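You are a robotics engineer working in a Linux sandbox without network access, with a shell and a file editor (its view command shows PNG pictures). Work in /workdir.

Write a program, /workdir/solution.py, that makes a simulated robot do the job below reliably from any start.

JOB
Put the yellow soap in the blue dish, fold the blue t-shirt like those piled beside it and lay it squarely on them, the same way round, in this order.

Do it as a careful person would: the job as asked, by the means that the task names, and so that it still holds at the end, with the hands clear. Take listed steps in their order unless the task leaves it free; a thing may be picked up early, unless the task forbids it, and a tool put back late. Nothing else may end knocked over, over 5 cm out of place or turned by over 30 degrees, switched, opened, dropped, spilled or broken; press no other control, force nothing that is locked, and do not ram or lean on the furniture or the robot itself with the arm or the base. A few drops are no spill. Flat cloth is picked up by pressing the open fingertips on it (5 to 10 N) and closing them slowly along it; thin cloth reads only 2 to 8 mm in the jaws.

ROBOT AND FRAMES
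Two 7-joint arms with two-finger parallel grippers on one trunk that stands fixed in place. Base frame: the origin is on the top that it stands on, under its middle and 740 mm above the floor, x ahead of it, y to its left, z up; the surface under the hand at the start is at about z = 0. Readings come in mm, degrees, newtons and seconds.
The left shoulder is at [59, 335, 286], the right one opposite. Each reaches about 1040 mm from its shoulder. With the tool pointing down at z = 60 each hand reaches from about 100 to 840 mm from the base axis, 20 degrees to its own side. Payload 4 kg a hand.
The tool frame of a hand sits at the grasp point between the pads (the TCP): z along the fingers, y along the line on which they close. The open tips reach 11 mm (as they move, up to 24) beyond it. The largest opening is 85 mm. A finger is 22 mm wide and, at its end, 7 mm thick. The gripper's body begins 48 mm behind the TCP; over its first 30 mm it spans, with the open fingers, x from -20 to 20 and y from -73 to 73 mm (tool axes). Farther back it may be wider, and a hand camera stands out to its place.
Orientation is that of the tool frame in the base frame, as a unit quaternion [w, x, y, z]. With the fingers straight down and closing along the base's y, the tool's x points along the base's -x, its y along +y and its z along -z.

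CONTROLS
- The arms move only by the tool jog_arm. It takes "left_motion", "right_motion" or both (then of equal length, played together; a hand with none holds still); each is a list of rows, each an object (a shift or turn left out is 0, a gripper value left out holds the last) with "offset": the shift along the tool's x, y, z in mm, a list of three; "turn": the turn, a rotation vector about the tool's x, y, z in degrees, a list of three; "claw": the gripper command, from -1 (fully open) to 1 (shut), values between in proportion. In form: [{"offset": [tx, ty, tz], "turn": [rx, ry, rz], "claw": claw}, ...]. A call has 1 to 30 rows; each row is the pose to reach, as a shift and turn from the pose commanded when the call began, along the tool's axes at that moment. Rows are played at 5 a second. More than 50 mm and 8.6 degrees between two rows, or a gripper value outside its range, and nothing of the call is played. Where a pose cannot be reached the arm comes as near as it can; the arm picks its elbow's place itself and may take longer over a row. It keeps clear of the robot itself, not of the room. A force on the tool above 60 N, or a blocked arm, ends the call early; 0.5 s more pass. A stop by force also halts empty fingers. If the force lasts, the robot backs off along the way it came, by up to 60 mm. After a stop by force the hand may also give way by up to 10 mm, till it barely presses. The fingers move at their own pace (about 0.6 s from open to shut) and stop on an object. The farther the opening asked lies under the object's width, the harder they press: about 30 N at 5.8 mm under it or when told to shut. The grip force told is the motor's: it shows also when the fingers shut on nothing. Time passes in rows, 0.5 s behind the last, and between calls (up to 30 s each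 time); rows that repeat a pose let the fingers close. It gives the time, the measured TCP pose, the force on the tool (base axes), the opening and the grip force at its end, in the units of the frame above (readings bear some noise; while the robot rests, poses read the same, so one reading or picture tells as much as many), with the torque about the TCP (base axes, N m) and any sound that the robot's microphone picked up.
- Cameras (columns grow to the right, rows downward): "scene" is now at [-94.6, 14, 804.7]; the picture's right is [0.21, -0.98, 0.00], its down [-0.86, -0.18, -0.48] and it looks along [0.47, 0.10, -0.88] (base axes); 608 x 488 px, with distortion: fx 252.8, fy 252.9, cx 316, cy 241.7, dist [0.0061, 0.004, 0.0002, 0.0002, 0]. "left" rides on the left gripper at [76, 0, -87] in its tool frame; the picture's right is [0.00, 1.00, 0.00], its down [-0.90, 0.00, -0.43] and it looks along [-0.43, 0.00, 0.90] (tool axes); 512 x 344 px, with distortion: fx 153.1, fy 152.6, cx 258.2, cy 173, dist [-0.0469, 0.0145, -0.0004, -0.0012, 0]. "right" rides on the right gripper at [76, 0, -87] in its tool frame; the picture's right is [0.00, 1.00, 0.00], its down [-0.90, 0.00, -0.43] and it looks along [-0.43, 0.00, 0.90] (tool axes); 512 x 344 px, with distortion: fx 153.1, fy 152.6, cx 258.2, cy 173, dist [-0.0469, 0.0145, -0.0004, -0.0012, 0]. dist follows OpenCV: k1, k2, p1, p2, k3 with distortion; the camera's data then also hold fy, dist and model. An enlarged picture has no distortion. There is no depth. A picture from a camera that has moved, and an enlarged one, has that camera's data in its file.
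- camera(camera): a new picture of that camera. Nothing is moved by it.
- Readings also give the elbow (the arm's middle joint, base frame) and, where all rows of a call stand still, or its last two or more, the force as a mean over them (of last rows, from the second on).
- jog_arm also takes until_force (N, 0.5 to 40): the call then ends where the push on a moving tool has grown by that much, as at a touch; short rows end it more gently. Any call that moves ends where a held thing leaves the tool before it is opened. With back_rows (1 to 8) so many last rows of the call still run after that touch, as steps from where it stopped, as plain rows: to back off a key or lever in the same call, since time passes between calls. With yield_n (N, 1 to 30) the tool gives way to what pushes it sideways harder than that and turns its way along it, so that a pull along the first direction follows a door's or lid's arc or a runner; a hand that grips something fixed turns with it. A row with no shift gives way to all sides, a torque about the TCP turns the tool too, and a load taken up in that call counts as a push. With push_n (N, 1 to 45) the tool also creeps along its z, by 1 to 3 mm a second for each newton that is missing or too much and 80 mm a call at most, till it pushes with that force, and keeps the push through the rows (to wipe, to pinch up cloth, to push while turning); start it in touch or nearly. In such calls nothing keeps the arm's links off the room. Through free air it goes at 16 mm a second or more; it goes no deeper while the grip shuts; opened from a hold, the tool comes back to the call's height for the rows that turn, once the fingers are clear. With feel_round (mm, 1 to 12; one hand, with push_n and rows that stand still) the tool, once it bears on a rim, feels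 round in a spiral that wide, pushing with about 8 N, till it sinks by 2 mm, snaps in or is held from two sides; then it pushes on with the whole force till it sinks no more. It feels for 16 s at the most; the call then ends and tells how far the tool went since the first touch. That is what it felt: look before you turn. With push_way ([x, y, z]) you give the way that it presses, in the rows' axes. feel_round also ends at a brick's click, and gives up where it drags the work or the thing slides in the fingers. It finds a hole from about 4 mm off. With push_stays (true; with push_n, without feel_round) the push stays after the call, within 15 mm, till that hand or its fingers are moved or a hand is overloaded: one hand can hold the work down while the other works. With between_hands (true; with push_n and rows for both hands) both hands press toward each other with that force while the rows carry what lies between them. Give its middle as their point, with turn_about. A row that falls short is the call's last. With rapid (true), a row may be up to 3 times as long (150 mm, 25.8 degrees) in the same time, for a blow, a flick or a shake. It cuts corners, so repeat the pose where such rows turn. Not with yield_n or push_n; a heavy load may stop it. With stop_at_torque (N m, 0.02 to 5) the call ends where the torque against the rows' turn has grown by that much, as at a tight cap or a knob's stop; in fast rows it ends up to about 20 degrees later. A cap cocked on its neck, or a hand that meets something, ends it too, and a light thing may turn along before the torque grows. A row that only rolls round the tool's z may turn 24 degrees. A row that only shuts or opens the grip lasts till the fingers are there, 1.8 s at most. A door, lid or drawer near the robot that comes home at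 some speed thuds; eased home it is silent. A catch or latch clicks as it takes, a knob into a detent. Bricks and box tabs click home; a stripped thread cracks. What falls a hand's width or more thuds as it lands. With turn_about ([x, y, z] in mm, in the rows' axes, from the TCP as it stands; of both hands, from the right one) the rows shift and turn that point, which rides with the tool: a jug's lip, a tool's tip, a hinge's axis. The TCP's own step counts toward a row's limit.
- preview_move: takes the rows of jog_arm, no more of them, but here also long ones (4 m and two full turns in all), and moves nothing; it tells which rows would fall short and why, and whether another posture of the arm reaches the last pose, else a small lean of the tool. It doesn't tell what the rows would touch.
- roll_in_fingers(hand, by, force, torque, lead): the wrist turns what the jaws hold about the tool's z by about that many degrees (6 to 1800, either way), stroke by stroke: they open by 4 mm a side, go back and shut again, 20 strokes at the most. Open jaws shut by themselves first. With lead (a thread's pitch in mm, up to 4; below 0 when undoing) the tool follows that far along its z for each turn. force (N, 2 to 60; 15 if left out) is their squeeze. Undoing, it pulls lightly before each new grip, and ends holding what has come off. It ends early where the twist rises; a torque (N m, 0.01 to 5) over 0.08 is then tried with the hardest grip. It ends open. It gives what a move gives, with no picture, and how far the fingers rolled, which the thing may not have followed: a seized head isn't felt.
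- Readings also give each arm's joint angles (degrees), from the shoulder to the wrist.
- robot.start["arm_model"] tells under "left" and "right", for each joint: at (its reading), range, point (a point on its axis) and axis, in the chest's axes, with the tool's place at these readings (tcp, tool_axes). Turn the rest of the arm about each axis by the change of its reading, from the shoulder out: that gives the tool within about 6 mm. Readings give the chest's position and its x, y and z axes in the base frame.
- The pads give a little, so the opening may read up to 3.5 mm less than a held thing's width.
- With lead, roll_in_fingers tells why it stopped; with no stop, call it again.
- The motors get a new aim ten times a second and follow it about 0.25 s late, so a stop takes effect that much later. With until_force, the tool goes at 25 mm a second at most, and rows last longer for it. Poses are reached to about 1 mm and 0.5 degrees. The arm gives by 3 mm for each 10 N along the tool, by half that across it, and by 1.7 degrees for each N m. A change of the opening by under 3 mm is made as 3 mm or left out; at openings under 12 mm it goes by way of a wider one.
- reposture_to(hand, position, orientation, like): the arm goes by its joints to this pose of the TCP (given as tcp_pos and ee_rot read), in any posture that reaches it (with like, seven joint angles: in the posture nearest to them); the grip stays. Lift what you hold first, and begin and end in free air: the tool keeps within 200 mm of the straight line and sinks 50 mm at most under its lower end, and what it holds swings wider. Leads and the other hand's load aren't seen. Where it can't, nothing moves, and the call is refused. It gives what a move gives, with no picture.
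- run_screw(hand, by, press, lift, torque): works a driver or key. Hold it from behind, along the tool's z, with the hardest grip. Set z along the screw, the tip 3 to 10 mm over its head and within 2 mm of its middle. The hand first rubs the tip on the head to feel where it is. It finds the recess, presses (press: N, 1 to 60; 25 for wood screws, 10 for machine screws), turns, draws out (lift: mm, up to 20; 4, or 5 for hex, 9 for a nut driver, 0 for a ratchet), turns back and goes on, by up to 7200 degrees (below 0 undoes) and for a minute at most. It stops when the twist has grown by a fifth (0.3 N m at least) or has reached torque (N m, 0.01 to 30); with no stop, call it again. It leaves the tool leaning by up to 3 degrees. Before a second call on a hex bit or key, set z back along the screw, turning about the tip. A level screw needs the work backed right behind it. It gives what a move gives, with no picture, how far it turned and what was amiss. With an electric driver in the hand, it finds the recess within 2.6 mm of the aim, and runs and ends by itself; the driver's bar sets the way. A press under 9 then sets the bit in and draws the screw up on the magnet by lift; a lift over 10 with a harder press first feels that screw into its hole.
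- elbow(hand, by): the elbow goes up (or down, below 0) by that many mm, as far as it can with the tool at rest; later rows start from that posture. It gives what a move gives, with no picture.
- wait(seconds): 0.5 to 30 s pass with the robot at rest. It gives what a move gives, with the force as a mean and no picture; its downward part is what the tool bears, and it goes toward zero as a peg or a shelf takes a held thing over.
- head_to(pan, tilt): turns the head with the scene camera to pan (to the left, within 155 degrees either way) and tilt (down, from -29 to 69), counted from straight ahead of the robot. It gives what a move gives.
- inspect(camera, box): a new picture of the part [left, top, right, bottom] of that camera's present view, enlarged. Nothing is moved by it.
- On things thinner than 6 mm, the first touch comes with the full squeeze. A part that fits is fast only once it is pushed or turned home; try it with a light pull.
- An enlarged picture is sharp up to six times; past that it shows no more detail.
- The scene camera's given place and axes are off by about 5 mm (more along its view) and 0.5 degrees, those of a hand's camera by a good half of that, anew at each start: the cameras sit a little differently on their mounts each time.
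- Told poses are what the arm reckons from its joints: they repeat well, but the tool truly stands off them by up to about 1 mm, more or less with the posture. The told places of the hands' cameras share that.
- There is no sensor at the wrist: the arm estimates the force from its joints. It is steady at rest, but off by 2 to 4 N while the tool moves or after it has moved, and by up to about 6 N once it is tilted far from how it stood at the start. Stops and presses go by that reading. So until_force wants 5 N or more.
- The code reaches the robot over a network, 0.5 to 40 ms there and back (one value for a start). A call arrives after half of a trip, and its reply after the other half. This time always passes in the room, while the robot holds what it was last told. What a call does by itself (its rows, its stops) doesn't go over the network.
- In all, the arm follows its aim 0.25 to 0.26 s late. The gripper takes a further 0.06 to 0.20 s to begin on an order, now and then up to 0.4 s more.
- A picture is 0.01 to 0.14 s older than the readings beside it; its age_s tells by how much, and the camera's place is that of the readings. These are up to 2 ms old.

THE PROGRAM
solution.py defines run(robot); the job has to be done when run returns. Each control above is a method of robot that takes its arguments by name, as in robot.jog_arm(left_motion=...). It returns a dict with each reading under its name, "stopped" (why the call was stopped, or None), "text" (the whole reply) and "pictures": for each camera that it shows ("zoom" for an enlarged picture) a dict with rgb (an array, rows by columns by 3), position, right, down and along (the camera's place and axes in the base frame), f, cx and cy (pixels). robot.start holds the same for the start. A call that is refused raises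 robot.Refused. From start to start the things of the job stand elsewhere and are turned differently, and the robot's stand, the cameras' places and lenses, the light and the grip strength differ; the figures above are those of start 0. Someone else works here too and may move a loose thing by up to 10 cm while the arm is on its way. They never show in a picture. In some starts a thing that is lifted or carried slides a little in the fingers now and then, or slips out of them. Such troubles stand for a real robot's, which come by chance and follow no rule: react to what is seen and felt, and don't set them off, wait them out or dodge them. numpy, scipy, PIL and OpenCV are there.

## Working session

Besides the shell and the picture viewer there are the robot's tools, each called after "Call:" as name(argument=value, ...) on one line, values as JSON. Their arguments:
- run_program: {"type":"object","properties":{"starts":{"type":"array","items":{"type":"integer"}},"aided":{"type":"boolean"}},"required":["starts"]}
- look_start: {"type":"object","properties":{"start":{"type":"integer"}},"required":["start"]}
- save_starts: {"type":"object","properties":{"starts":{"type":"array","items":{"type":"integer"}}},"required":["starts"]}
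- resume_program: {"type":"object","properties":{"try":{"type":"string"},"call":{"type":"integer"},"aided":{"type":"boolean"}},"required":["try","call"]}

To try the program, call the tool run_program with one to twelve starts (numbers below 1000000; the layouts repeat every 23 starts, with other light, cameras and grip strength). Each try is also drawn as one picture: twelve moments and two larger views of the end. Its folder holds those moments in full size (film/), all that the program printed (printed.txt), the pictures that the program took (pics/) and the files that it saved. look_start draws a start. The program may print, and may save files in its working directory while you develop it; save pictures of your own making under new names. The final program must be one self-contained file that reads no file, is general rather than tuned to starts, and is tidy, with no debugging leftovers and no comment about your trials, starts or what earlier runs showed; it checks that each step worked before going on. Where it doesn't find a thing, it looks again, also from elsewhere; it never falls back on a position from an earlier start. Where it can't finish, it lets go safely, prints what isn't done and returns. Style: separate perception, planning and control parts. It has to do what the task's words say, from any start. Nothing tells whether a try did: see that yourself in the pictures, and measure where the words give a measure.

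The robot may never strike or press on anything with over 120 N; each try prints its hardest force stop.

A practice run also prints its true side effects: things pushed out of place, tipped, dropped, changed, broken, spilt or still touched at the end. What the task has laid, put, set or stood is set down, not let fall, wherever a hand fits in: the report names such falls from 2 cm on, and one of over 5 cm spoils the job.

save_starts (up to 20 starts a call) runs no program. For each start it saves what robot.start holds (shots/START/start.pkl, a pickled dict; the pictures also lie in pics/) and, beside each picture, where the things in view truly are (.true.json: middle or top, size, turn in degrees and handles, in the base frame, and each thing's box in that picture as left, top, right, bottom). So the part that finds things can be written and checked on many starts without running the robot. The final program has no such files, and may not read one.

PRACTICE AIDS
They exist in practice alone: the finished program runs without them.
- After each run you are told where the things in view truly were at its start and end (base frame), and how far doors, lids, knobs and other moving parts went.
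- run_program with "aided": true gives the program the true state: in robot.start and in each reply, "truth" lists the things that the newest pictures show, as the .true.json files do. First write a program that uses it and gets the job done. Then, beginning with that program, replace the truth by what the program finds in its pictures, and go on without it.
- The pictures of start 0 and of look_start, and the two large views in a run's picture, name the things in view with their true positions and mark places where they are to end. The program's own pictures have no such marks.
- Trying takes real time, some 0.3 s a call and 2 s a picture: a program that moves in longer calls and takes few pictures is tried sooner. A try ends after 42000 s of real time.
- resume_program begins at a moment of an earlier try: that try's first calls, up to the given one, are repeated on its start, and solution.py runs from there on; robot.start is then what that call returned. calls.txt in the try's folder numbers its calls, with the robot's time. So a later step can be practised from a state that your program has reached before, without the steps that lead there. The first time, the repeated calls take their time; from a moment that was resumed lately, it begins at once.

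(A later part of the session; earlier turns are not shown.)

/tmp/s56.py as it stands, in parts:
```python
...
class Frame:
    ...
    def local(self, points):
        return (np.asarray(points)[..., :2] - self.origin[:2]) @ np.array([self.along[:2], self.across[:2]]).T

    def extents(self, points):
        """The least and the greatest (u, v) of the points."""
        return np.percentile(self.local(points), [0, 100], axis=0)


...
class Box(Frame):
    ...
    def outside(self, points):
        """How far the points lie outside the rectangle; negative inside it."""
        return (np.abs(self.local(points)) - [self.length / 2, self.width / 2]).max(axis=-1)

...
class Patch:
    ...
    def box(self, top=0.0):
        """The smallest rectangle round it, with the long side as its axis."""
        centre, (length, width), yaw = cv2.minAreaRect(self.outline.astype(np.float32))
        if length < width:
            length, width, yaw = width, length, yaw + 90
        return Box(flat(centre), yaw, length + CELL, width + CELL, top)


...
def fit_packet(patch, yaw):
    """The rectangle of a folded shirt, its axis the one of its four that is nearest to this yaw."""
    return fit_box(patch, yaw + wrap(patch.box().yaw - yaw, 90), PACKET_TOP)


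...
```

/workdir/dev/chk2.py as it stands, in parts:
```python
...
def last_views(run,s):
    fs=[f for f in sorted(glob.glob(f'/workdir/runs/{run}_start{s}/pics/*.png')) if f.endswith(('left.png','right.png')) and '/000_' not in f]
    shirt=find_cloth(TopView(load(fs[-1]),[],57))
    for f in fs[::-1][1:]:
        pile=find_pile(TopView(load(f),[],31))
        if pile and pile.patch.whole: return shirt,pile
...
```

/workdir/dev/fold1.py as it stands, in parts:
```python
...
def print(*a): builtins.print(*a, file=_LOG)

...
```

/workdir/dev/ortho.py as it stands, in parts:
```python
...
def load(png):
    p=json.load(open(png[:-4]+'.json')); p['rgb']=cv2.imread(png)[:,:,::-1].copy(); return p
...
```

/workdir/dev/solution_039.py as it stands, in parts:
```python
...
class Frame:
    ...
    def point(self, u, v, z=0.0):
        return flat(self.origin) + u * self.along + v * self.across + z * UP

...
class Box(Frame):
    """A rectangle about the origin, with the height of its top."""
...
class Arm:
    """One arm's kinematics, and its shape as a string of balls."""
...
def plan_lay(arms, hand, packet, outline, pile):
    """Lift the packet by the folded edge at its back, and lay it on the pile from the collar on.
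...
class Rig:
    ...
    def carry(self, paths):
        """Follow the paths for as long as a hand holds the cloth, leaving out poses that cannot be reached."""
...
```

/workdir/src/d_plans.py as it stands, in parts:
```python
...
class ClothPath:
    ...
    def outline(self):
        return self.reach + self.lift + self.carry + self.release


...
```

```bash
cd /workdir; cat > dev/shape.py <<'E'
"""shape.py RUNS: outline measures of the finished packets, from the last pictures"""
import sys, glob; sys.path.insert(0,'/workdir/dev')
from chk2 import *
for run in sys.argv[1:]:
    T=[]
    for d in sorted(glob.glob(f'/workdir/runs/{run}_start*')):
        s=d.split('start')[-1]; shirt,pile=last_views(run,s); b=fit_packet(shirt.patch,pile.box.yaw); o=pile.box.local(shirt.patch.outline)
        def side(u,sg):
            m=(np.abs(o[:,0]-u)<14)&(sg*o[:,1]>0); return np.percentile(sg*o[m,1],80)
        R=[side(u,-1) for u in (90,0,-70)]; L=[side(u,1) for u in (90,0,-70)]; mb=shirt.patch.box(); E=pile.box.extents(pile.patch.outline); e=pile.box.extents(shirt.patch.outline)-E
        row=[R[0]+L[0],R[1]+L[1],R[2]+L[2],R[2]-R[0],L[2]-L[0],b.yaw-pile.box.yaw,b.outside(shirt.patch.outline[b.local(shirt.patch.outline)[:,0]>-b.length/2]).max(),100*shirt.patch.area/mb.length/mb.width,np.abs(e).max(),e[1,0]-e[0,0],e[1,1]-e[0,1]]
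        T.append(row); print(run,s,*[f'{x:6.0f}' for x in row])
    T=np.array(T); print('       ',*[f'{k:>6}' for k in 'wfold wmid wcol flareR flareL skew stick fill edge dlen dwid'.split()]); print('mean   ',*[f'{x:6.1f}' for x in T.mean(0)]); print('sd     ',*[f'{x:6.1f}' for x in T.std(0)]); print()
E
python dev/shape.py 031 039 041
python - <<'E'
import cv2, numpy as np
ims=[cv2.imread(f'/workdir/runs/041_start{s}/film.png') for s in (241,242,247)]
print(ims[0].shape)
E
```

```text
031 212    199    210    203    -13     17     -6     12     87     10     16      5
031 213    191    207    203      6      7      1      3     89      9     16     -5
031 214    189    204    204      7      9     -0      5     87     11      8     -2
031 215    187    199    203     15      1      2      6     87     11     19     -6
031 216    186    200    199      0     13     -4      6     90     12     13     -6
031 217    194    200    204      6      4     -0      4     90     11     20     -6
031 218    188    190    189      1     -1     -0      5     91     12      6    -14
031 219    191    206    209     19     -0      3      6     88     10     15      3
031 220    192    193    202      8      2      2      6     90      8     12     -8
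031 221    185    193    196      7      4      1      4     90      7      9    -13
031 222    197    211    218      8     13     -2      5     89      8     10      5
031 223    206    223    228      8     14     -2      6     89      9     15     14
         wfold   wmid   wcol flareR flareL   skew  stick   fill   edge   dlen   dwid
mean     192.1  203.0  204.9    5.9    6.9   -0.4    5.6   88.9    9.6   13.3   -2.7
sd         5.9    8.8    9.8    7.3    5.9    2.4    2.2    1.3    1.5    4.2    7.8

039 224    194    203    212      7     12     -3      7     90     11     19     -1
039 225    180    186    203     16      7      6     15     86      9     14     -5
039 226    196    208    213      8      9      0      4     90      8      9     -0
039 227    206    216    223     20     -3      3      8     89     11     22     11
039 228    202    206    213     17     -7      4      6     89     10     18      6
039 229    185    195    200      0     15     -2      4     91     10     10    -10
039 230    192    206    212      7     13     -1      5     91      6     11     -2
039 231    200    212    220     15      5      0      7     89      7      8      5
039 232    190    215    219     10     18     -1      9     85     13     24     12
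039 233    195    201    213     14      5      3      9     89      8     10      2
039 234    187    196    200     13      0      2      6     88      9     12     -7
039 235    189    209    219     29      1      1     14     86     13     19      6
         wfold   wmid   wcol flareR flareL   skew  stick   fill   edge   dlen   dwid
mean     192.9  204.2  212.3   13.2    6.3    1.1    7.8   88.4    9.6   14.7    1.5
sd         7.1    8.4    7.3    7.1    7.3    2.4    3.5    1.8    2.2    5.2    6.7

041 236    189    195    197     -1     10     -3      4     91     13     12    -10
041 237    188    195    200      5      7     -1      4     90     10     14    -10
041 238    200    209    219     12      7     -1      8     88     12     21      3
041 239    173    178    193      8     12     -2      8     87     11     12    -14
041 240    212    216    226     15     -1      2      5     90     15     22     10
041 241    204    215    225     19      2      0     10     87     16     18      8
041 242    195    209    225     27      3      9     14     85     19     18     14
041 243    188    201    208     11      9     -0      7     87     14     24     -6
041 244    193    205    211     13      5      0      5     89      7      8      2
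041 245    191    203    208     12      4     -1      6     90      8     15     -5
041 246    181    192    203     17      5      2      7     88      8      5     -6
041 247    189    205    222     32      1      2     15     85     14     12      8
         wfold   wmid   wcol flareR flareL   skew  stick   fill   edge   dlen   dwid
mean     192.0  201.9  211.4   14.1    5.3    0.7    7.7   88.2   12.4   15.1   -0.5
sd         9.8   10.2   11.2    8.6    3.6    2.9    3.5    1.9    3.6    5.5    8.8

(1000, 1280, 3)
```

View /workdir/runs/041_start242/film.png

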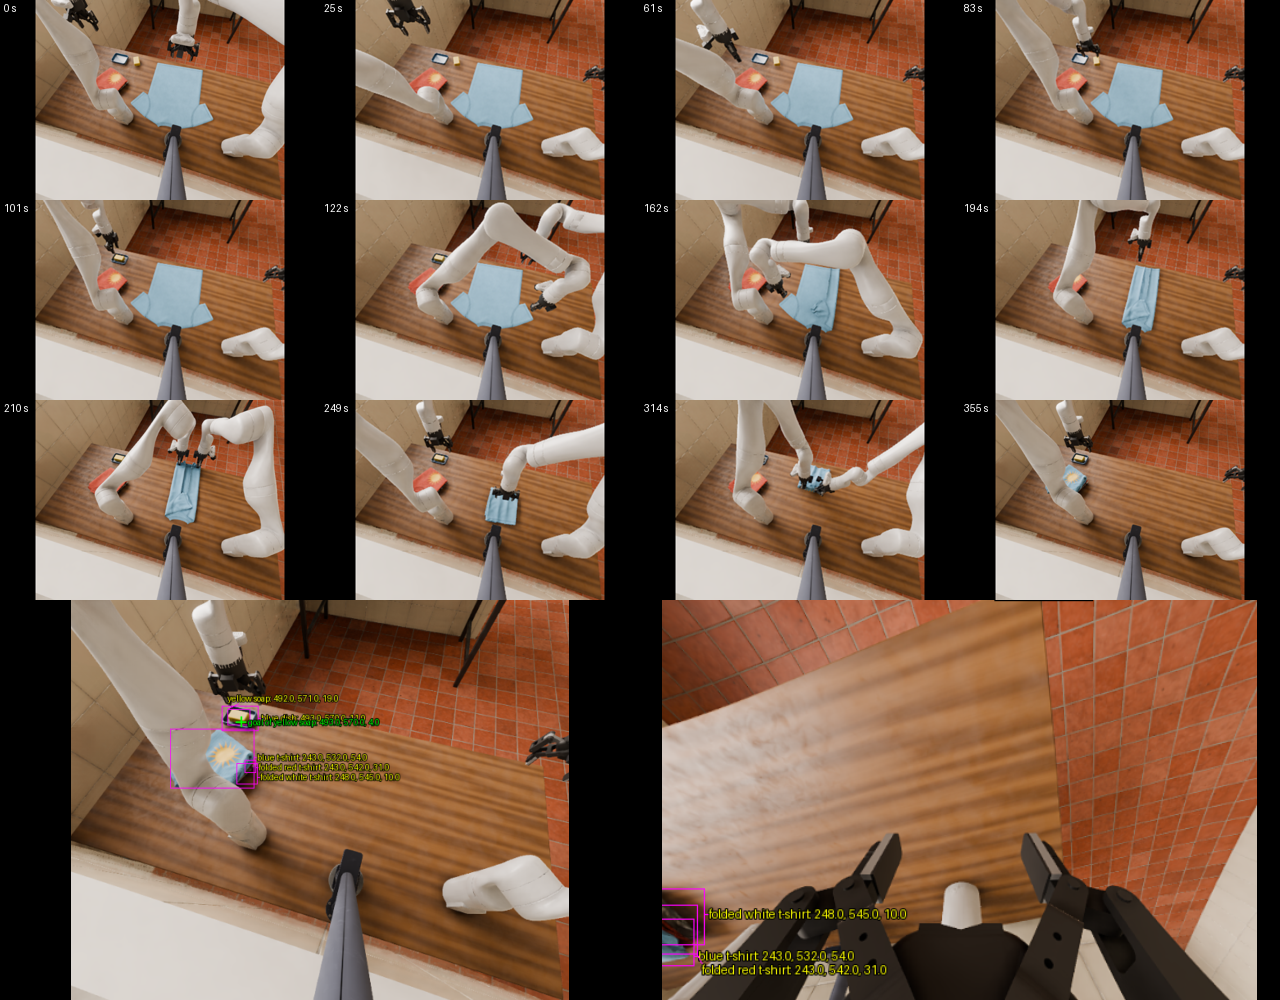

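```bash
cd /workdir; diff dev/src_031/d_plans.py dev/src_039/d_plans.py; diff dev/src_031/e_control.py dev/src_039/e_control.py; diff dev/src_031/f_job.py dev/src_039/f_job.py; python dev/shape.py 024 030 2>&1 | tail -34; python dev/prof.py 022 023 027 2>&1 | cut -c1-250
```

```text
25,26c25,26
< PACKET_MARGIN, PACKET_STUB, PACKET_LEAN, PACKET_DRAG = 36.0, 22.0, 28.0, 4.0
< LAY_RISE, LAY_BULGE, LAY_CREEP, ROUND_FINGERTIP = 15.0, 1.3, 4.0, 17.0
---
> PACKET_MARGIN, PACKET_STUB, PACKET_LEAN, PACKET_DRAG = 36.0, 22.0, 28.0, 13.0
> CARRY_RISE, LAY_RISE, ROUND_FINGERTIP = 48.0, 19.0, 16.0
137,138c137,139
<     That turns it over. The hand that is farther from the pile leans, to reach past the other arm. Where it cannot
<     pitch back as it should, the cloth runs round its trailing finger: so it stops short, and rises as it opens.
---
>     That turns it over. The hands come down on a slant, so that the collar trails and the cloth is taut at the end.
>     The hand that is farther from the pile leans, to reach past the other arm. Where it cannot pitch back as it
>     should, the cloth runs round its trailing finger: so it stops short, and rises as it opens.
144,145c145,146
<     high, low = pile.top + hang + 35, pile.top + pinch.landing + 11 * math.sin(math.radians(abs(lean)))
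<     first, last = -packet.length / 2 - PACKET_DRAG - LAY_CREEP, packet.length / 2 - PACKET_STUB - LAY_CREEP
---
>     high, low = pile.top + hang + CARRY_RISE, pile.top + pinch.landing + 11 * math.sin(math.radians(abs(lean)))
>     first, last = -packet.length / 2 - PACKET_DRAG, packet.length / 2 - PACKET_STUB
158,160c159,160
<     for share in np.linspace(0, 1, 7):
<         height = pile.top + (low - pile.top) * share + (hang + LAY_RISE) * (1 - share ** LAY_BULGE)
<         carry.append(held(pile, first + (last - first) * share, height, pinch.pitch * share))
---
>     slant = np.linspace((first, pile.top + hang + LAY_RISE, 0), (last, low, pinch.pitch), 7)
>     carry += [held(pile, *place) for place in slant]
Traceback (most recent call last):
  File "/workdir/dev/shape.py", line 7, in <module>
    s=d.split('start')[-1]; shirt,pile=last_views(run,s); b=fit_packet(shirt.patch,pile.box.yaw); o=pile.box.local(shirt.patch.outline)
                                       ~~~~~~~~~~^^^^^^^
  File "/workdir/dev/chk2.py", line 10, in last_views
    shirt=find_cloth(TopView(load(fs[-1]),[],57))
                                  ~~^^^^
IndexError: list index out of range
022   0 yaw   5 strip [194, 196, 194] table [202, 200, 190] slv [-47, 51] | pile [206, 206, 208] R -1 L 2 slv [-46, 31] hem [-42, 55] st [3, 2] n [-4, 10] off [2, 6] len 244 fill 0.90 z 85 g 15 
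022   2 yaw -14 strip [203, 204, 195] table [205, 203, 197] slv [-46, 57] | pile [200, 211, 222] R 14 L 8 slv [-42, 58] hem [-58, 52] st [10, 3] n [-1, 5] off [5, 1] len 237 fill 0.88 z 77 g 28 
022   5 yaw  32 strip [195, 199, 195] table [200, 200, 194] slv [-33, 64] | pile [201, 212, 218] R 0 L 18 slv [-36, 55] hem [-61, 51] st [4, 7] n [-8, -23] off [11, -5] len 239 fill 0.88 z 82 g 19 
022   7 yaw  -7 strip [208, 206, 204] table [206, 202, 202] slv [-59, 61] | pile [205, 206, 213] R 6 L 2 slv [-54, 43] hem [-63, 47] st [8, 3] n [-2, 2] off [8, 2] len 241 fill 0.89 z 82 g 21 
022   8 yaw  14 strip [179, 186, 183] table [190, 187, 178] slv [-64, 76] | pile [188, 193, 189] R -3 L 4 slv [-64, 61] hem [-62, 40] st [6, 4] n [-6, 7] off [12, 9] len 245 fill 0.91 z 86 g 20 
022  10 yaw   1 strip [204, 206, 199] table [207, 205, 199] slv [-48, 50] | pile [214, 226, 232] R 4 L 13 slv [-34, 21] hem [-70, 73] st [3, 11] n [-12, -1] off [9, 10] len 251 fill 0.88 z 88 g 16 
022  11 yaw   5 strip [206, 207, 201] table [208, 204, 198] slv [-54, 47] | pile [207, 214, 222] R 6 L 8 slv [-37, 19] hem [-49, 49] st [7, 3] n [-8, -11] off [4, 0] len 239 fill 0.90 z 79 g 11 
022  12 yaw -23 strip [209, 205, 204] table [208, 205, 197] slv [-59, 45] | pile [212, 230, 241] R 18 L 11 slv [-41, 32] hem [-99, 51] st [9, 6] n [15, 15] off [3, -5] len 246 fill 0.86 z 81 g 16 
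022  13 yaw -30 strip [202, 200, 196] table [199, 200, 197] slv [-56, 52] | pile [204, 220, 224] R 16 L 4 slv [-44, 29] hem [-76, 45] st [12, 2] n [9, 9] off [1, -10] len 235 fill 0.87 z 81 g 18 
022  14 yaw  15 strip [206, 201, 196] table [200, 203, 198] slv [-45, 59] | pile [195, 208, 217] R 6 L 16 slv [-39, 34] hem [-56, 57] st [4, 7] n [-4, -3] off [7, 3] len 237 fill 0.89 z 81 g 23 
022  16 yaw  -6 strip [211, 208, 200] table [208, 205, 200] slv [-48, 48] | pile [214, 227, 237] R 10 L 14 slv [-10, 22] hem [-56, 73] st [6, 6] n [-1, -18] off [2, -16] len 243 fill 0.89 z 84 g 20 
022  17 yaw  23 strip [195, 194, 195] table [193, 188, 184] slv [-65, 71] | pile [191, 201, 205] R 7 L 7 slv [-63, 57] hem [-70, 55] st [3, 2] n [-9, -8] off [4, 7] len 242 fill 0.91 z 82 g 19 
 mean strip [201, 201, 197] table [202, 200, 194] pile [203, 213, 219] [8, 11, 14]
023  24 yaw   8 strip [203, 208, 204] table [202, 205, 196] slv [-44, 52] | pile [208, 215, 222] R 6 L 9 slv [-39, 48] hem [-50, 52] st [7, 4] n [-5, 2] off [13, 2] len 238 fill 0.88 z 81 g 20 
023  26 yaw -22 strip [203, 204, 201] table [200, 199, 196] slv [-46, 60] | pile [202, 212, 219] R 14 L 3 slv [-41, 52] hem [-79, 69] st [7, 5] n [14, 14] off [4, -5] len 237 fill 0.87 z 80 g 21 
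023  27 yaw  -8 strip [213, 205, 196] table [208, 206, 202] slv [-48, 54] | pile [209, 220, 230] R 14 L 8 slv [-45, 42] hem [-66, 38] st [9, 5] n [2, 10] off [3, 3] len 241 fill 0.88 z 80 g 20 
023  28 yaw  32 strip [201, 203, 202] table [202, 198, 191] slv [-58, 54] | pile [207, 225, 232] R 11 L 14 slv [-48, 27] hem [-90, 49] st [6, 5] n [9, 21] off [7, 6] len 250 fill 0.86 z 85 g 14 
023  29 yaw -15 strip [208, 207, 199] table [208, 207, 199] slv [-51, 57] | pile [207, 214, 218] R 5 L 7 slv [-21, 27] hem [-59, 61] st [6, 6] n [-7, -21] off [6, -5] len 240 fill 0.89 z 83 g 17 
023  31 yaw  14 strip [212, 215, 212] table [211, 204, 197] slv [-46, 50] | pile [213, 223, 234] R 14 L 7 slv [-24, 30] hem [-58, 66] st [9, 3] n [-2, -8] off [4, -2] len 247 fill 0.89 z 78 g 18 
023  32 yaw  -4 strip [205, 202, 202] table [198, 201, 198] slv [-40, 55] | pile [202, 219, 217] R 4 L 11 slv [-34, 40] hem [-63, 76] st [4, 10] n [-1, -4] off [7, 0] len 248 fill 0.88 z 85 g 17 
023  33 yaw   1 strip [203, 203, 200] table [201, 202, 196] slv [-49, 59] | pile [198, 212, 209] R 5 L 6 slv [-41, 37] hem [-52, 75] st [2, 12] n [-12, -15] off [3, 0] len 241 fill 0.88 z 84 g 17 
023  38 yaw -20 strip [190, 198, 199] table [202, 197, 193] slv [-49, 65] | pile [200, 207, 212] R 5 L 7 slv [-48, 61] hem [-44, 65] st [3, 5] n [0, 1] off [2, -3] len 239 fill 0.90 z 81 g 17 
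023  39 yaw  -6 strip [205, 203, 203] table [205, 204, 201] slv [-35, 61] | pile [204, 217, 227] R 9 L 13 slv [-23, 29] hem [-50, 75] st [7, 9] n [-2, -2] off [0, 0] len 238 fill 0.86 z 82 g 20 
023  41 yaw  11 strip [194, 198, 203] table [201, 198, 196] slv [-36, 73] | pile [201, 204, 214] R 4 L 9 slv [-36, 66] hem [-53, 55] st [3, 7] n [-5, -13] off [3, -3] len 242 fill 0.89 z 91 g 12 
023  42 yaw  15 strip [206, 207, 204] table [207, 205, 196] slv [-45, 42] | pile [217, 215, 220] R 0 L 3 slv [-43, 31] hem [-75, 58] st [2, 2] n [1, 7] off [3, 6] len 251 fill 0.91 z 83 g 14 
 mean strip [204, 204, 202] table [204, 202, 197] pile [206, 215, 221] [5, 6, 8]
027  35 yaw -23 strip [178, 199, 199] table [202, 200, 189] slv [-68, 67] | pile [199, 205, 207] R 3 L 5 slv [-58, 41] hem [-76, 52] st [5, 2] n [-3, -4] off [-1, 1] len 242 fill 0.89 z 88 g 13 
027  36 yaw -30 strip [193, 205, 203] table [207, 204, 196] slv [-60, 70] | pile [204, 224, 233] R 9 L 20 slv [-49, 49] hem [-84, 74] st [6, 10] n [-6, -10] off [-3, -2] len 242 fill 0.86 z 78 g 16 
027  49 yaw -22 strip [186, 194, 194] table [198, 192, 190] slv [-67, 75] | pile [193, 209, 214] R 11 L 10 slv [-51, 55] hem [-63, 56] st [6, 3] n [0, 5] off [1, 3] len 239 fill 0.89 z 80 g 11 
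027  54 yaw  14 strip [184, 206, 203] table [209, 199, 189] slv [-60, 64] | pile [205, 206, 207] R -2 L 4 slv [-56, 57] hem [-68, 49] st [5, 3] n [3, 0] off [5, 2] len 244 fill 0.89 z 79 g 16 
027  62 yaw  -6 strip [174, 193, 203] table [201, 203, 198] slv [-58, 71] | pile [198, 212, 223] R 16 L 9 slv [-47, 54] hem [-73, 54] st [8, 5] n [5, 3] off [-3, -1] len 235 fill 0.88 z 80 g 14 
027  63 yaw  23 strip [184, 201, 203] table [201, 189, 178] slv [-58, 64] | pile [199, 197, 201] R 3 L -1 slv [-48, 67] hem [-36, 43] st [3, 1] n [0, -20] off [8, -8] len 244 fill 0.91 z 77 g 19 
027  65 yaw  15 strip [175, 184, 186] table [193, 195, 189] slv [-62, 95] | pile [188, 203, 205] R -2 L 19 slv [-57, 82] hem [-45, 71] st [4, 7] n [-18, -28] off [6, 0] len 238 fill 0.88 z 78 g 12 
027  69 yaw   5 strip [186, 201, 200] table [206, 197, 188] slv [-55, 63] | pile [198, 217, 222] R 1 L 22 slv [-42, 38] hem [-70, 70] st [3, 9] n [2, 9] off [-1, 5] len 240 fill 0.87 z 82 g 10 
027  73 yaw  -8 strip [177, 199, 197] table [202, 197, 191] slv [-62, 61] | pile [204, 204, 206] R -2 L 4 slv [-54, 61] hem [-55, 38] st [3, 3] n [-1, -3] off [5, 1] len 242 fill 0.90 z 78 g 19 
027  74 yaw  32 strip [184, 203, 201] table [209, 200, 188] slv [-54, 64] | pile [201, 201, 200] R -3 L 3 slv [-41, 43] hem [-58, 40] st [6, 4] n [2, -3] off [20, -3] len 239 fill 0.88 z 84 g 36 
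027  79 yaw   1 strip [178, 194, 204] table [199, 198, 191] slv [-54, 71] | pile [196, 207, 210] R 5 L 9 slv [-47, 59] hem [-57, 61] st [3, 5] n [-2, -5] off [3, -1] len 234 fill 0.89 z 82 g 14 
027  87 yaw  11 strip [188, 204, 203] table [205, 200, 192] slv [-60, 59] | pile [203, 213, 219] R 6 L 10 slv [-47, 45] hem [-54, 54] st [4, 4] n [-1, -5] off [4, -1] len 233 fill 0.91 z 81 g 14 
 mean strip [182, 199, 199] table [203, 198, 190] pile [199, 208, 212] [5, 7, 10]
```

View /workdir/dev/final_031.png

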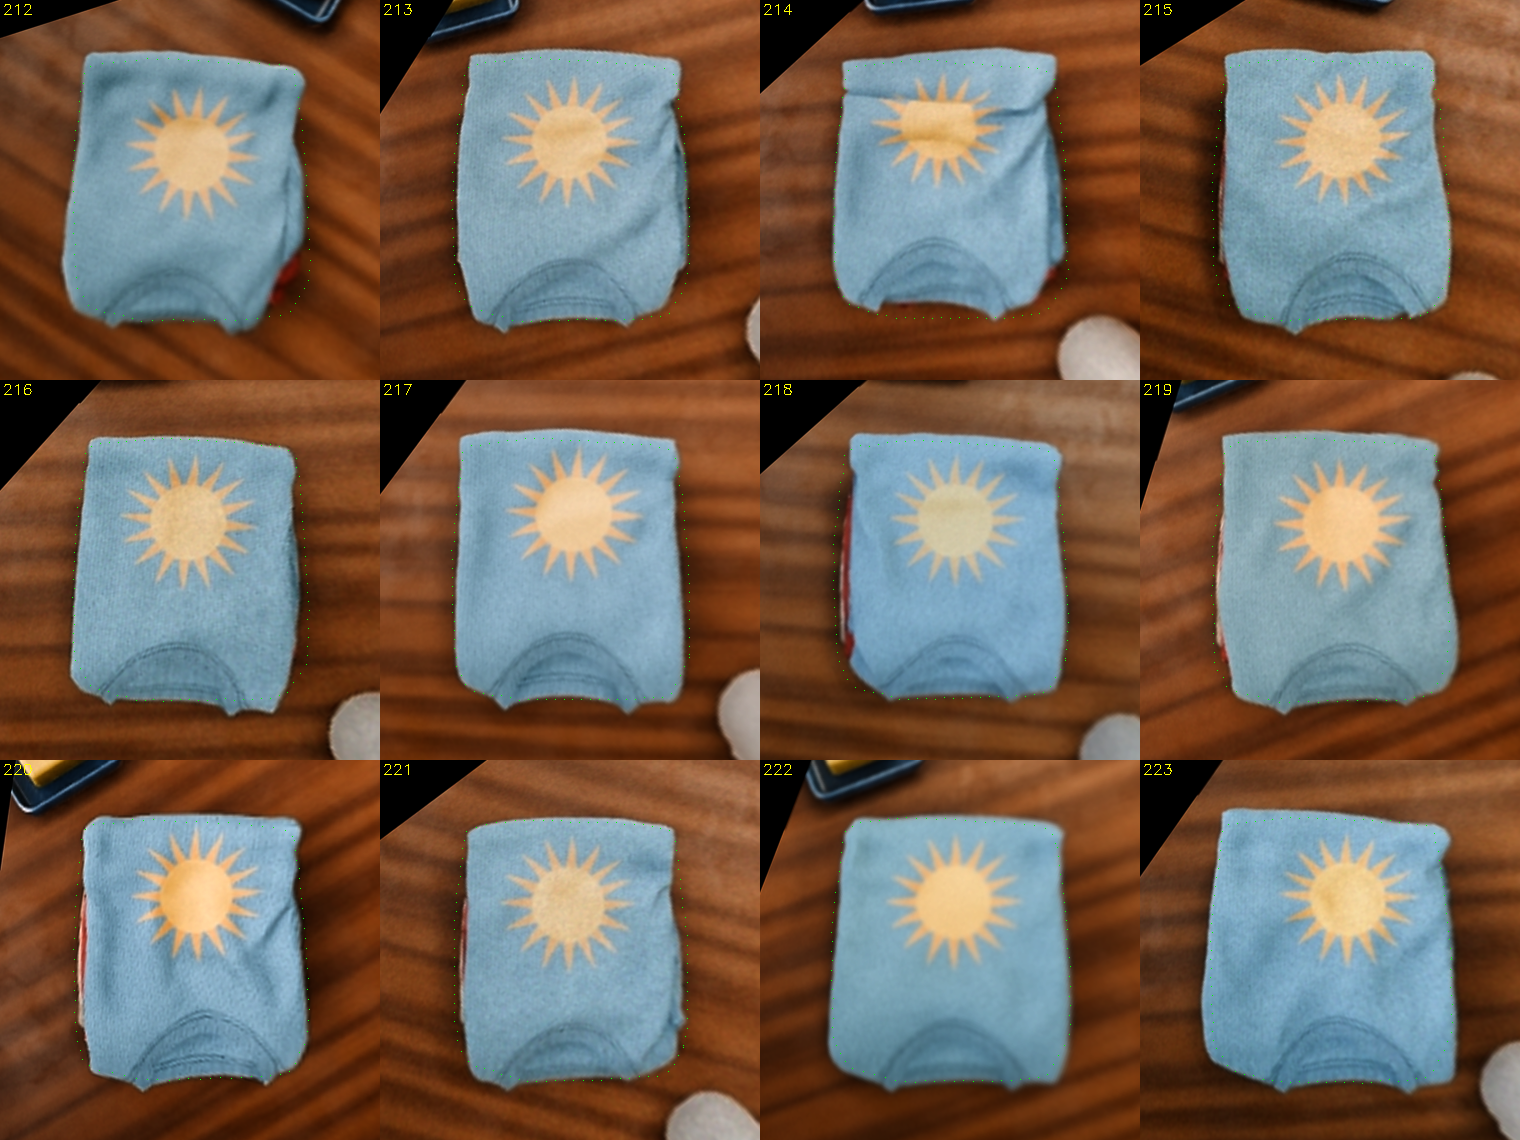

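View /workdir/dev/final_039.png

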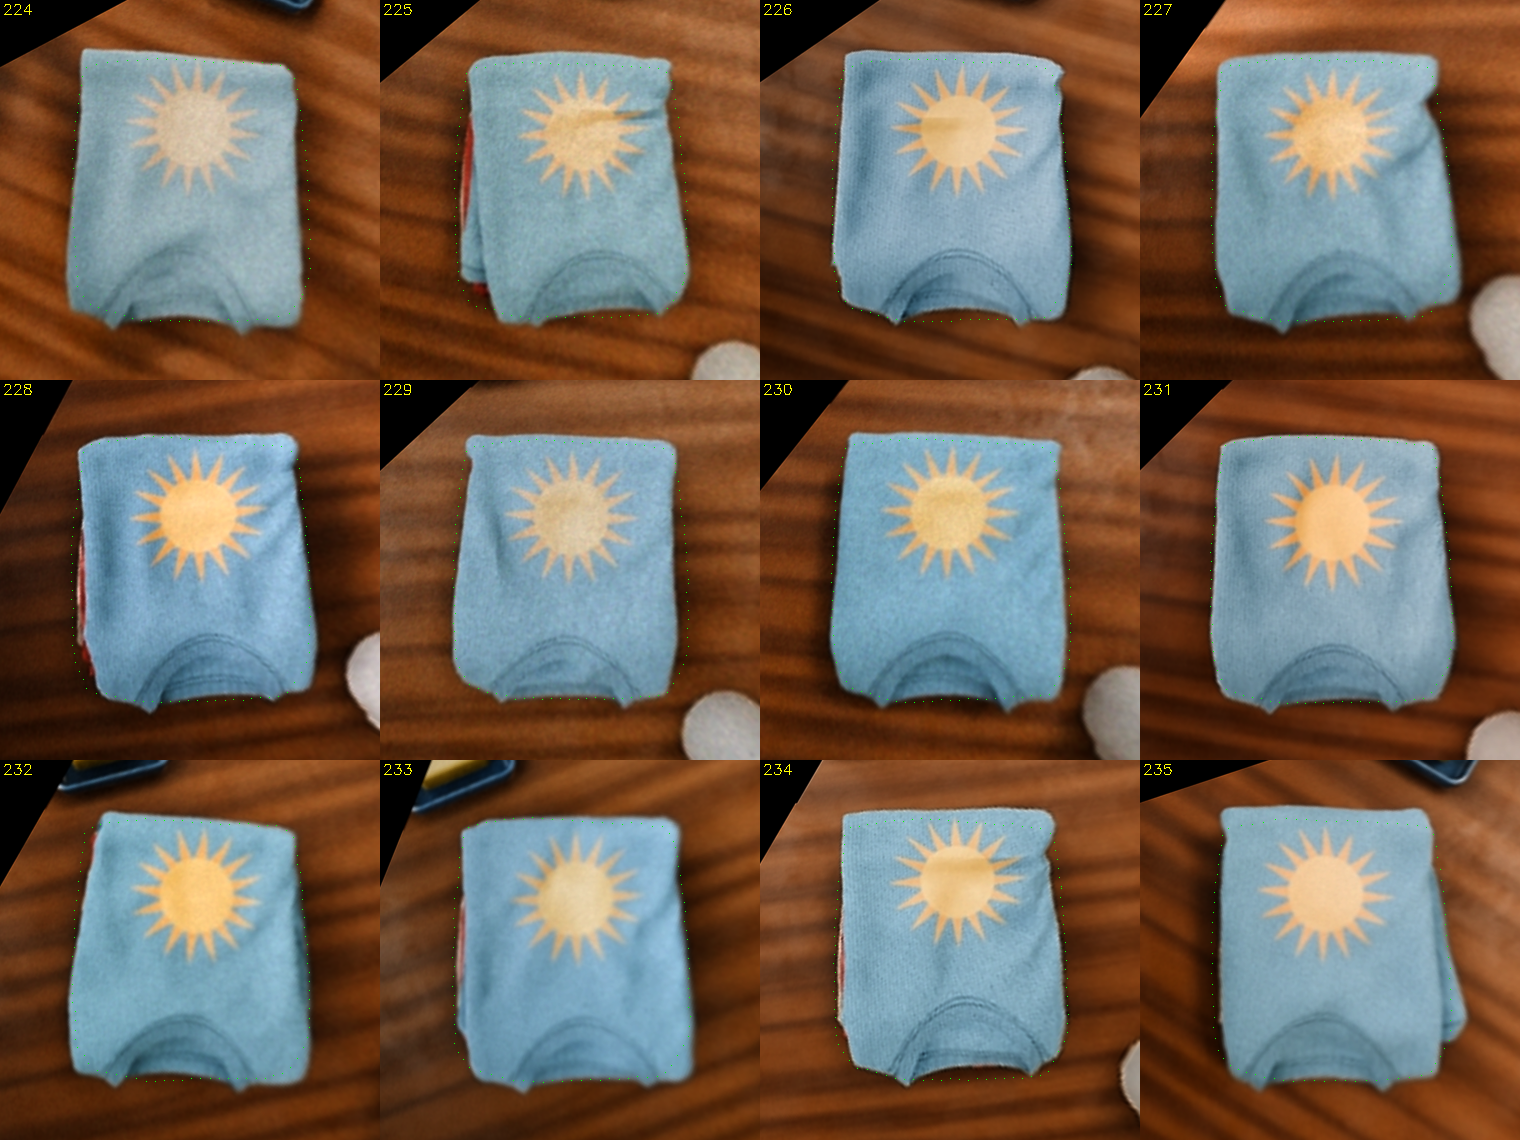

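```bash
cd /workdir; for s in 63 74 69 12 36 73 10 8 65 0 2 16; do echo "== $s $(grep VARIANT runs/040_start$s/log.txt)"; grep STATE runs/040_start$s/log.txt; done; python dev/reg.py 022 023 027 029 040
cat > /tmp/lp.py <<'E'
import sys, pickle, importlib.util, numpy as np
spec=importlib.util.spec_from_file_location('sol',sys.argv[1]); m=importlib.util.module_from_spec(spec); sys.modules['sol']=m; spec.loader.exec_module(m)
st=pickle.load(open('/workdir/shots/0/start.pkl','rb')); arms={h:m.Arm(st,h) for h in m.HANDS}
packet=m.Box(np.array([442.,100,0]),-3,238,195,20); c=[packet.point(a*119,b*97) for a,b in ((1,1),(1,-1),(-1,-1),(-1,1))]
outline=np.concatenate([np.linspace(a,b,80) for a,b in zip(c,c[1:]+c[:1])])[:,:2]
for o,yaw in (((248,542),32),((246,552),23),((219,522),15),((210,531),1),((243,542),-23)):
    pile=m.Box(np.array([*o,0.]),yaw,232,208,41); print('yaw',yaw)
    for h in m.HANDS:
        p=m.plan_lay(arms,h,packet,outline,pile); out=[]
        for q in p.carry[3:6]+p.carry[11:]+p.release[3:5]:
            w=q.rotation.apply(m.UP); t=q.position+24*w
            out.append(f"{pile.local(t)[0]:.0f},{t[2]:.0f}:{np.degrees(np.arcsin(w@pile.across)):.0f}/{np.degrees(np.arctan2(-w@pile.along,-w[2])):.0f}")
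        print(' ',h[0],*out)
E
python /tmp/lp.py dev/solution_039.py
```

```text
== 63 VARIANT 24.0 28.0
STATE hang tips [-130, 70, 304] [-131, -71, 305] centre [-132, 1, 206] neck [-163, 18, 79] own [-130, -55, 88] [-129, 42, 92] [-152, -56, 169] [-135, 52, 143] top 324.0
== 74 VARIANT 47.0 28.0
STATE hang tips [-130, 50, 301] [-130, -52, 300] centre [-127, -2, 206] neck [-139, 5, 71] own [-116, -66, 91] [-120, 41, 93] [-144, -46, 164] [-123, 56, 160] top 324.0
== 69 VARIANT 24.0 28.0
STATE hang tips [-133, 70, 306] [-133, -71, 306] centre [-140, -2, 214] neck [-166, -13, 98] own [-138, -57, 80] [-126, 47, 92] [-164, -49, 174] [-131, 55, 164] top 326.0
== 12 VARIANT 24.0 28.0
STATE hang tips [-131, 75, 304] [-133, -75, 303] centre [-139, 3, 201] neck [-168, 4, 72] own [-142, -63, 83] [-128, 56, 94] [-160, -48, 160] [-134, 57, 134] top 322.0
== 36 VARIANT 47.0 28.0
STATE hang tips [-131, 57, 306] [-131, -57, 306] centre [-137, 0, 206] neck [-163, -8, 80] own [-141, -61, 82] [-124, 46, 97] [-155, -41, 168] [-128, 42, 144] top 326.0
== 73 VARIANT 47.0 28.0
STATE hang tips [-133, 51, 310] [-133, -51, 310] centre [-137, -1, 213] neck [-156, -6, 90] own [-136, -53, 80] [-127, 37, 96] [-156, -48, 179] [-131, 55, 166] top 332.0
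== 10 VARIANT 47.0 28.0
STATE hang tips [-132, 49, 306] [-132, -50, 305] centre [-137, -2, 211] neck [-155, 1, 80] own [-126, -35, 97] [-121, 44, 99] [-160, -59, 168] [-129, 52, 155] top 329.0
== 8 VARIANT 47.0 28.0
STATE hang tips [-132, 48, 308] [-135, -50, 307] centre [-134, 0, 212] neck [-150, 6, 89] own [-130, -34, 81] [-126, 37, 84] [-151, -73, 184] [-127, 66, 178] top 328.0
== 65 VARIANT 56.0 36.0
STATE hang tips [-127, 37, 299] [-128, -38, 297] centre [-133, 5, 201] neck [-152, 3, 67] own [-125, -24, 82] [-123, 25, 97] [-154, -37, 159] [-131, 90, 162] top 320.0
== 0 VARIANT 56.0 36.0
STATE hang tips [-133, 42, 303] [-131, -42, 302] centre [-139, 0, 206] neck [-154, -9, 82] own [-137, -42, 81] [-127, 51, 93] [-165, -56, 186] [-128, 49, 146] top 324.0
== 2 VARIANT 56.0 36.0
STATE hang tips [-132, 42, 309] [-133, -42, 308] centre [-137, 4, 214] neck [-163, 3, 92] own [-137, -31, 84] [-124, 41, 93] [-157, -43, 176] [-129, 69, 180] top 328.0
== 16 VARIANT 56.0 36.0
STATE hang tips [-135, 45, 311] [-134, -42, 310] centre [-143, 1, 212] neck [-164, -22, 92] own [-148, -36, 89] [-142, 68, 85] [-163, -46, 170] [-141, 58, 166] top 328.0
 start margin    yaw  pitch     wT     wf     wc  flare   gapT   gapP   relT   relP  neckP    off   skew  stick    top  necku
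    12     24    -23     42    196    202    222     20     49    135      2    -11      7      6     -1     10     77   -127
    63     24     23      4    187    192    228     36     48    134     -1    -31     22     23     -6     14     76   -124
    69     24      5     70    188    187    203     16     34    114      9     -5      5      4     -1      8     82   -104
    10     47      1     60    191    193    212     19     36     85    -10    -16     23     17     -6     10     82   -124
    36     47    -30     46    207    202    224     22     50    127     15    -12     -1      2      0      8     79   -123
    73     47     -8     36    197    197    207     10     40    103     13     -5     -0     -1     -0      6     77   -117
    74     47     32     -2    194    186    215     28     37    104     -1    -17      9     11     -3     15     82   -123
     8     47     14     10    191    185    206     21     40    106     -4     -8     14      9     -3     12     75   -116
     0     56      4     70    199    194    214     20     53    109      6     -8      6      6     -1      9     82   -125
    16     56     -6     42    195    192    218     25     39    115     12     24    -21    -12      2      6     79   -113
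     2     56    -14     28    198    190    206     16     39     84     10     -5      9      2     -1      5     81   -112
    65     56     15     12    186    178    191     12     18     61     19     -9      7      3     -1      4     80   -126
    48     24      2     39    190    194    218     24     43    128      3    -16     11     11     -3     11     78   -118 n 3
    49     36      5     31    200    198    215     17     49    115      5     -1     -2     -1     -0      7     82   -117 n 48
    40     47      2     30    196    193    213     20     41    105      3    -12      9      8     -2     10     79   -121 n 5
    21     56     -0     38    195    189    207     18     37     92     12      1      0     -0     -0      6     80   -119 n 4
relP -2.7 sd 14.1->11.9 neckT -1.42±0.29 hemT 0.62±0.37 pitch 0.04±0.07 margin -0.12±0.24
neckP -0.4 sd 11.9->9.5 neckT 1.42±0.24 hemT -0.13±0.30 pitch 0.06±0.05 margin 0.25±0.19
hemP -3.1 sd 8.8->8.5 neckT 0.00±0.21 hemT 0.49±0.27 pitch 0.10±0.05 margin 0.13±0.17
off 0.2 sd 9.5->7.2 neckT 1.24±0.18 hemT 0.01±0.23 pitch 0.03±0.04 margin 0.16±0.15
skew -0.5 sd 2.5->2.2 neckT -0.27±0.05 hemT -0.01±0.07 pitch -0.02±0.01 margin -0.04±0.04
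gapP 113.2 sd 19.7->16.8 wT 1.09±0.39 margin -1.02±0.34 pitch 0.21±0.10
flare 17.8 sd 7.6->7.9 wT -0.08±0.18 margin -0.03±0.16 pitch 0.03±0.05
wc 214.5 sd 11.1->9.5 wT 0.89±0.22 margin -0.28±0.19 pitch 0.07±0.06
wf 196.7 sd 7.9->5.1 wT 0.97±0.12 margin -0.25±0.10 pitch 0.03±0.03
top 81.6 sd 3.3->3.3 wT 0.01±0.08 margin -0.05±0.07 pitch 0.00±0.02
stick 7.3 sd 2.7->2.8 wT -0.06±0.06 margin -0.03±0.06 pitch 0.02±0.02
yaw 32
  l -41,305:0/0 30,305:0/0 -132,305:0/0 -132,305:0/0 -132,276:0/0 -94,240:-0/4 -56,204:-0/10 -17,168:-0/14 21,132:-0/20 59,95:-0/24 97,59:-0/30 117,69:-0/30 142,71:-0/30
  r -78,305:27/-9 30,305:32/-28 -132,305:30/-0 -132,305:30/-0 -132,276:28/-0 -96,241:32/2 -61,206:34/-2 -25,170:36/-4 11,135:36/-10 46,100:36/-16 82,64:34/-24 102,93:36/-28 127,95:36/-34
yaw 23
  l -14,305:0/0 30,305:0/0 -132,305:0/0 -132,305:0/0 -132,276:0/0 -94,240:0/4 -56,204:0/10 -17,168:-0/14 21,132:0/20 59,95:0/24 97,59:0/30 117,69:0/30 142,71:0/30
  r -42,305:27/-7 30,305:36/-22 -132,305:34/6 -132,305:34/6 -132,276:32/6 -96,241:30/0 -60,206:32/-0 -24,170:34/-2 12,135:42/2 48,100:40/-8 85,64:38/-16 105,90:42/-18 129,92:42/-24
yaw 15
  l 48,305:0/0 30,305:0/0 -132,305:0/0 -132,305:0/0 -132,276:0/0 -94,240:0/4 -56,204:0/10 -17,168:0/14 21,132:0/20 59,95:0/24 97,59:0/30 117,69:0/30 142,71:0/30
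  r 29,305:28/-5 30,305:32/-12 -132,305:40/64 -132,305:40/64 -132,276:38/60 -95,241:30/16 -58,206:28/10 -20,170:30/10 17,135:34/12 54,100:38/12 91,64:38/4 111,82:40/2 136,84:42/-2
yaw 1
  l 99,305:0/0 30,305:0/0 -132,305:0/0 -132,305:0/0 -132,276:0/0 -94,240:-0/4 -56,204:-0/10 -17,168:-0/14 21,132:-0/20 59,95:0/24 97,59:0/30 117,69:0/30 142,71:0/30
  r 94,305:28/-1 30,305:32/-6 -132,305:30/70 -132,305:30/70 -132,276:30/70 -94,241:28/28 -56,206:28/12 -19,170:28/14 19,135:28/18 57,100:32/24 95,64:36/26 115,78:36/20 140,80:38/18
yaw -23
  l 134,305:0/0 30,305:0/0 -132,305:0/0 -132,305:0/0 -132,276:0/0 -94,240:0/4 -56,204:0/10 -17,168:0/14 21,132:-0/20 59,95:0/24 97,59:0/30 117,69:0/30 142,71:0/30
  r 155,305:28/5 30,305:34/4 -132,305:28/44 -132,305:28/44 -132,276:26/42 -94,241:26/30 -56,206:28/20 -17,170:28/14 21,135:28/20 59,100:28/24 97,64:28/30 117,74:28/30 142,76:28/30
```

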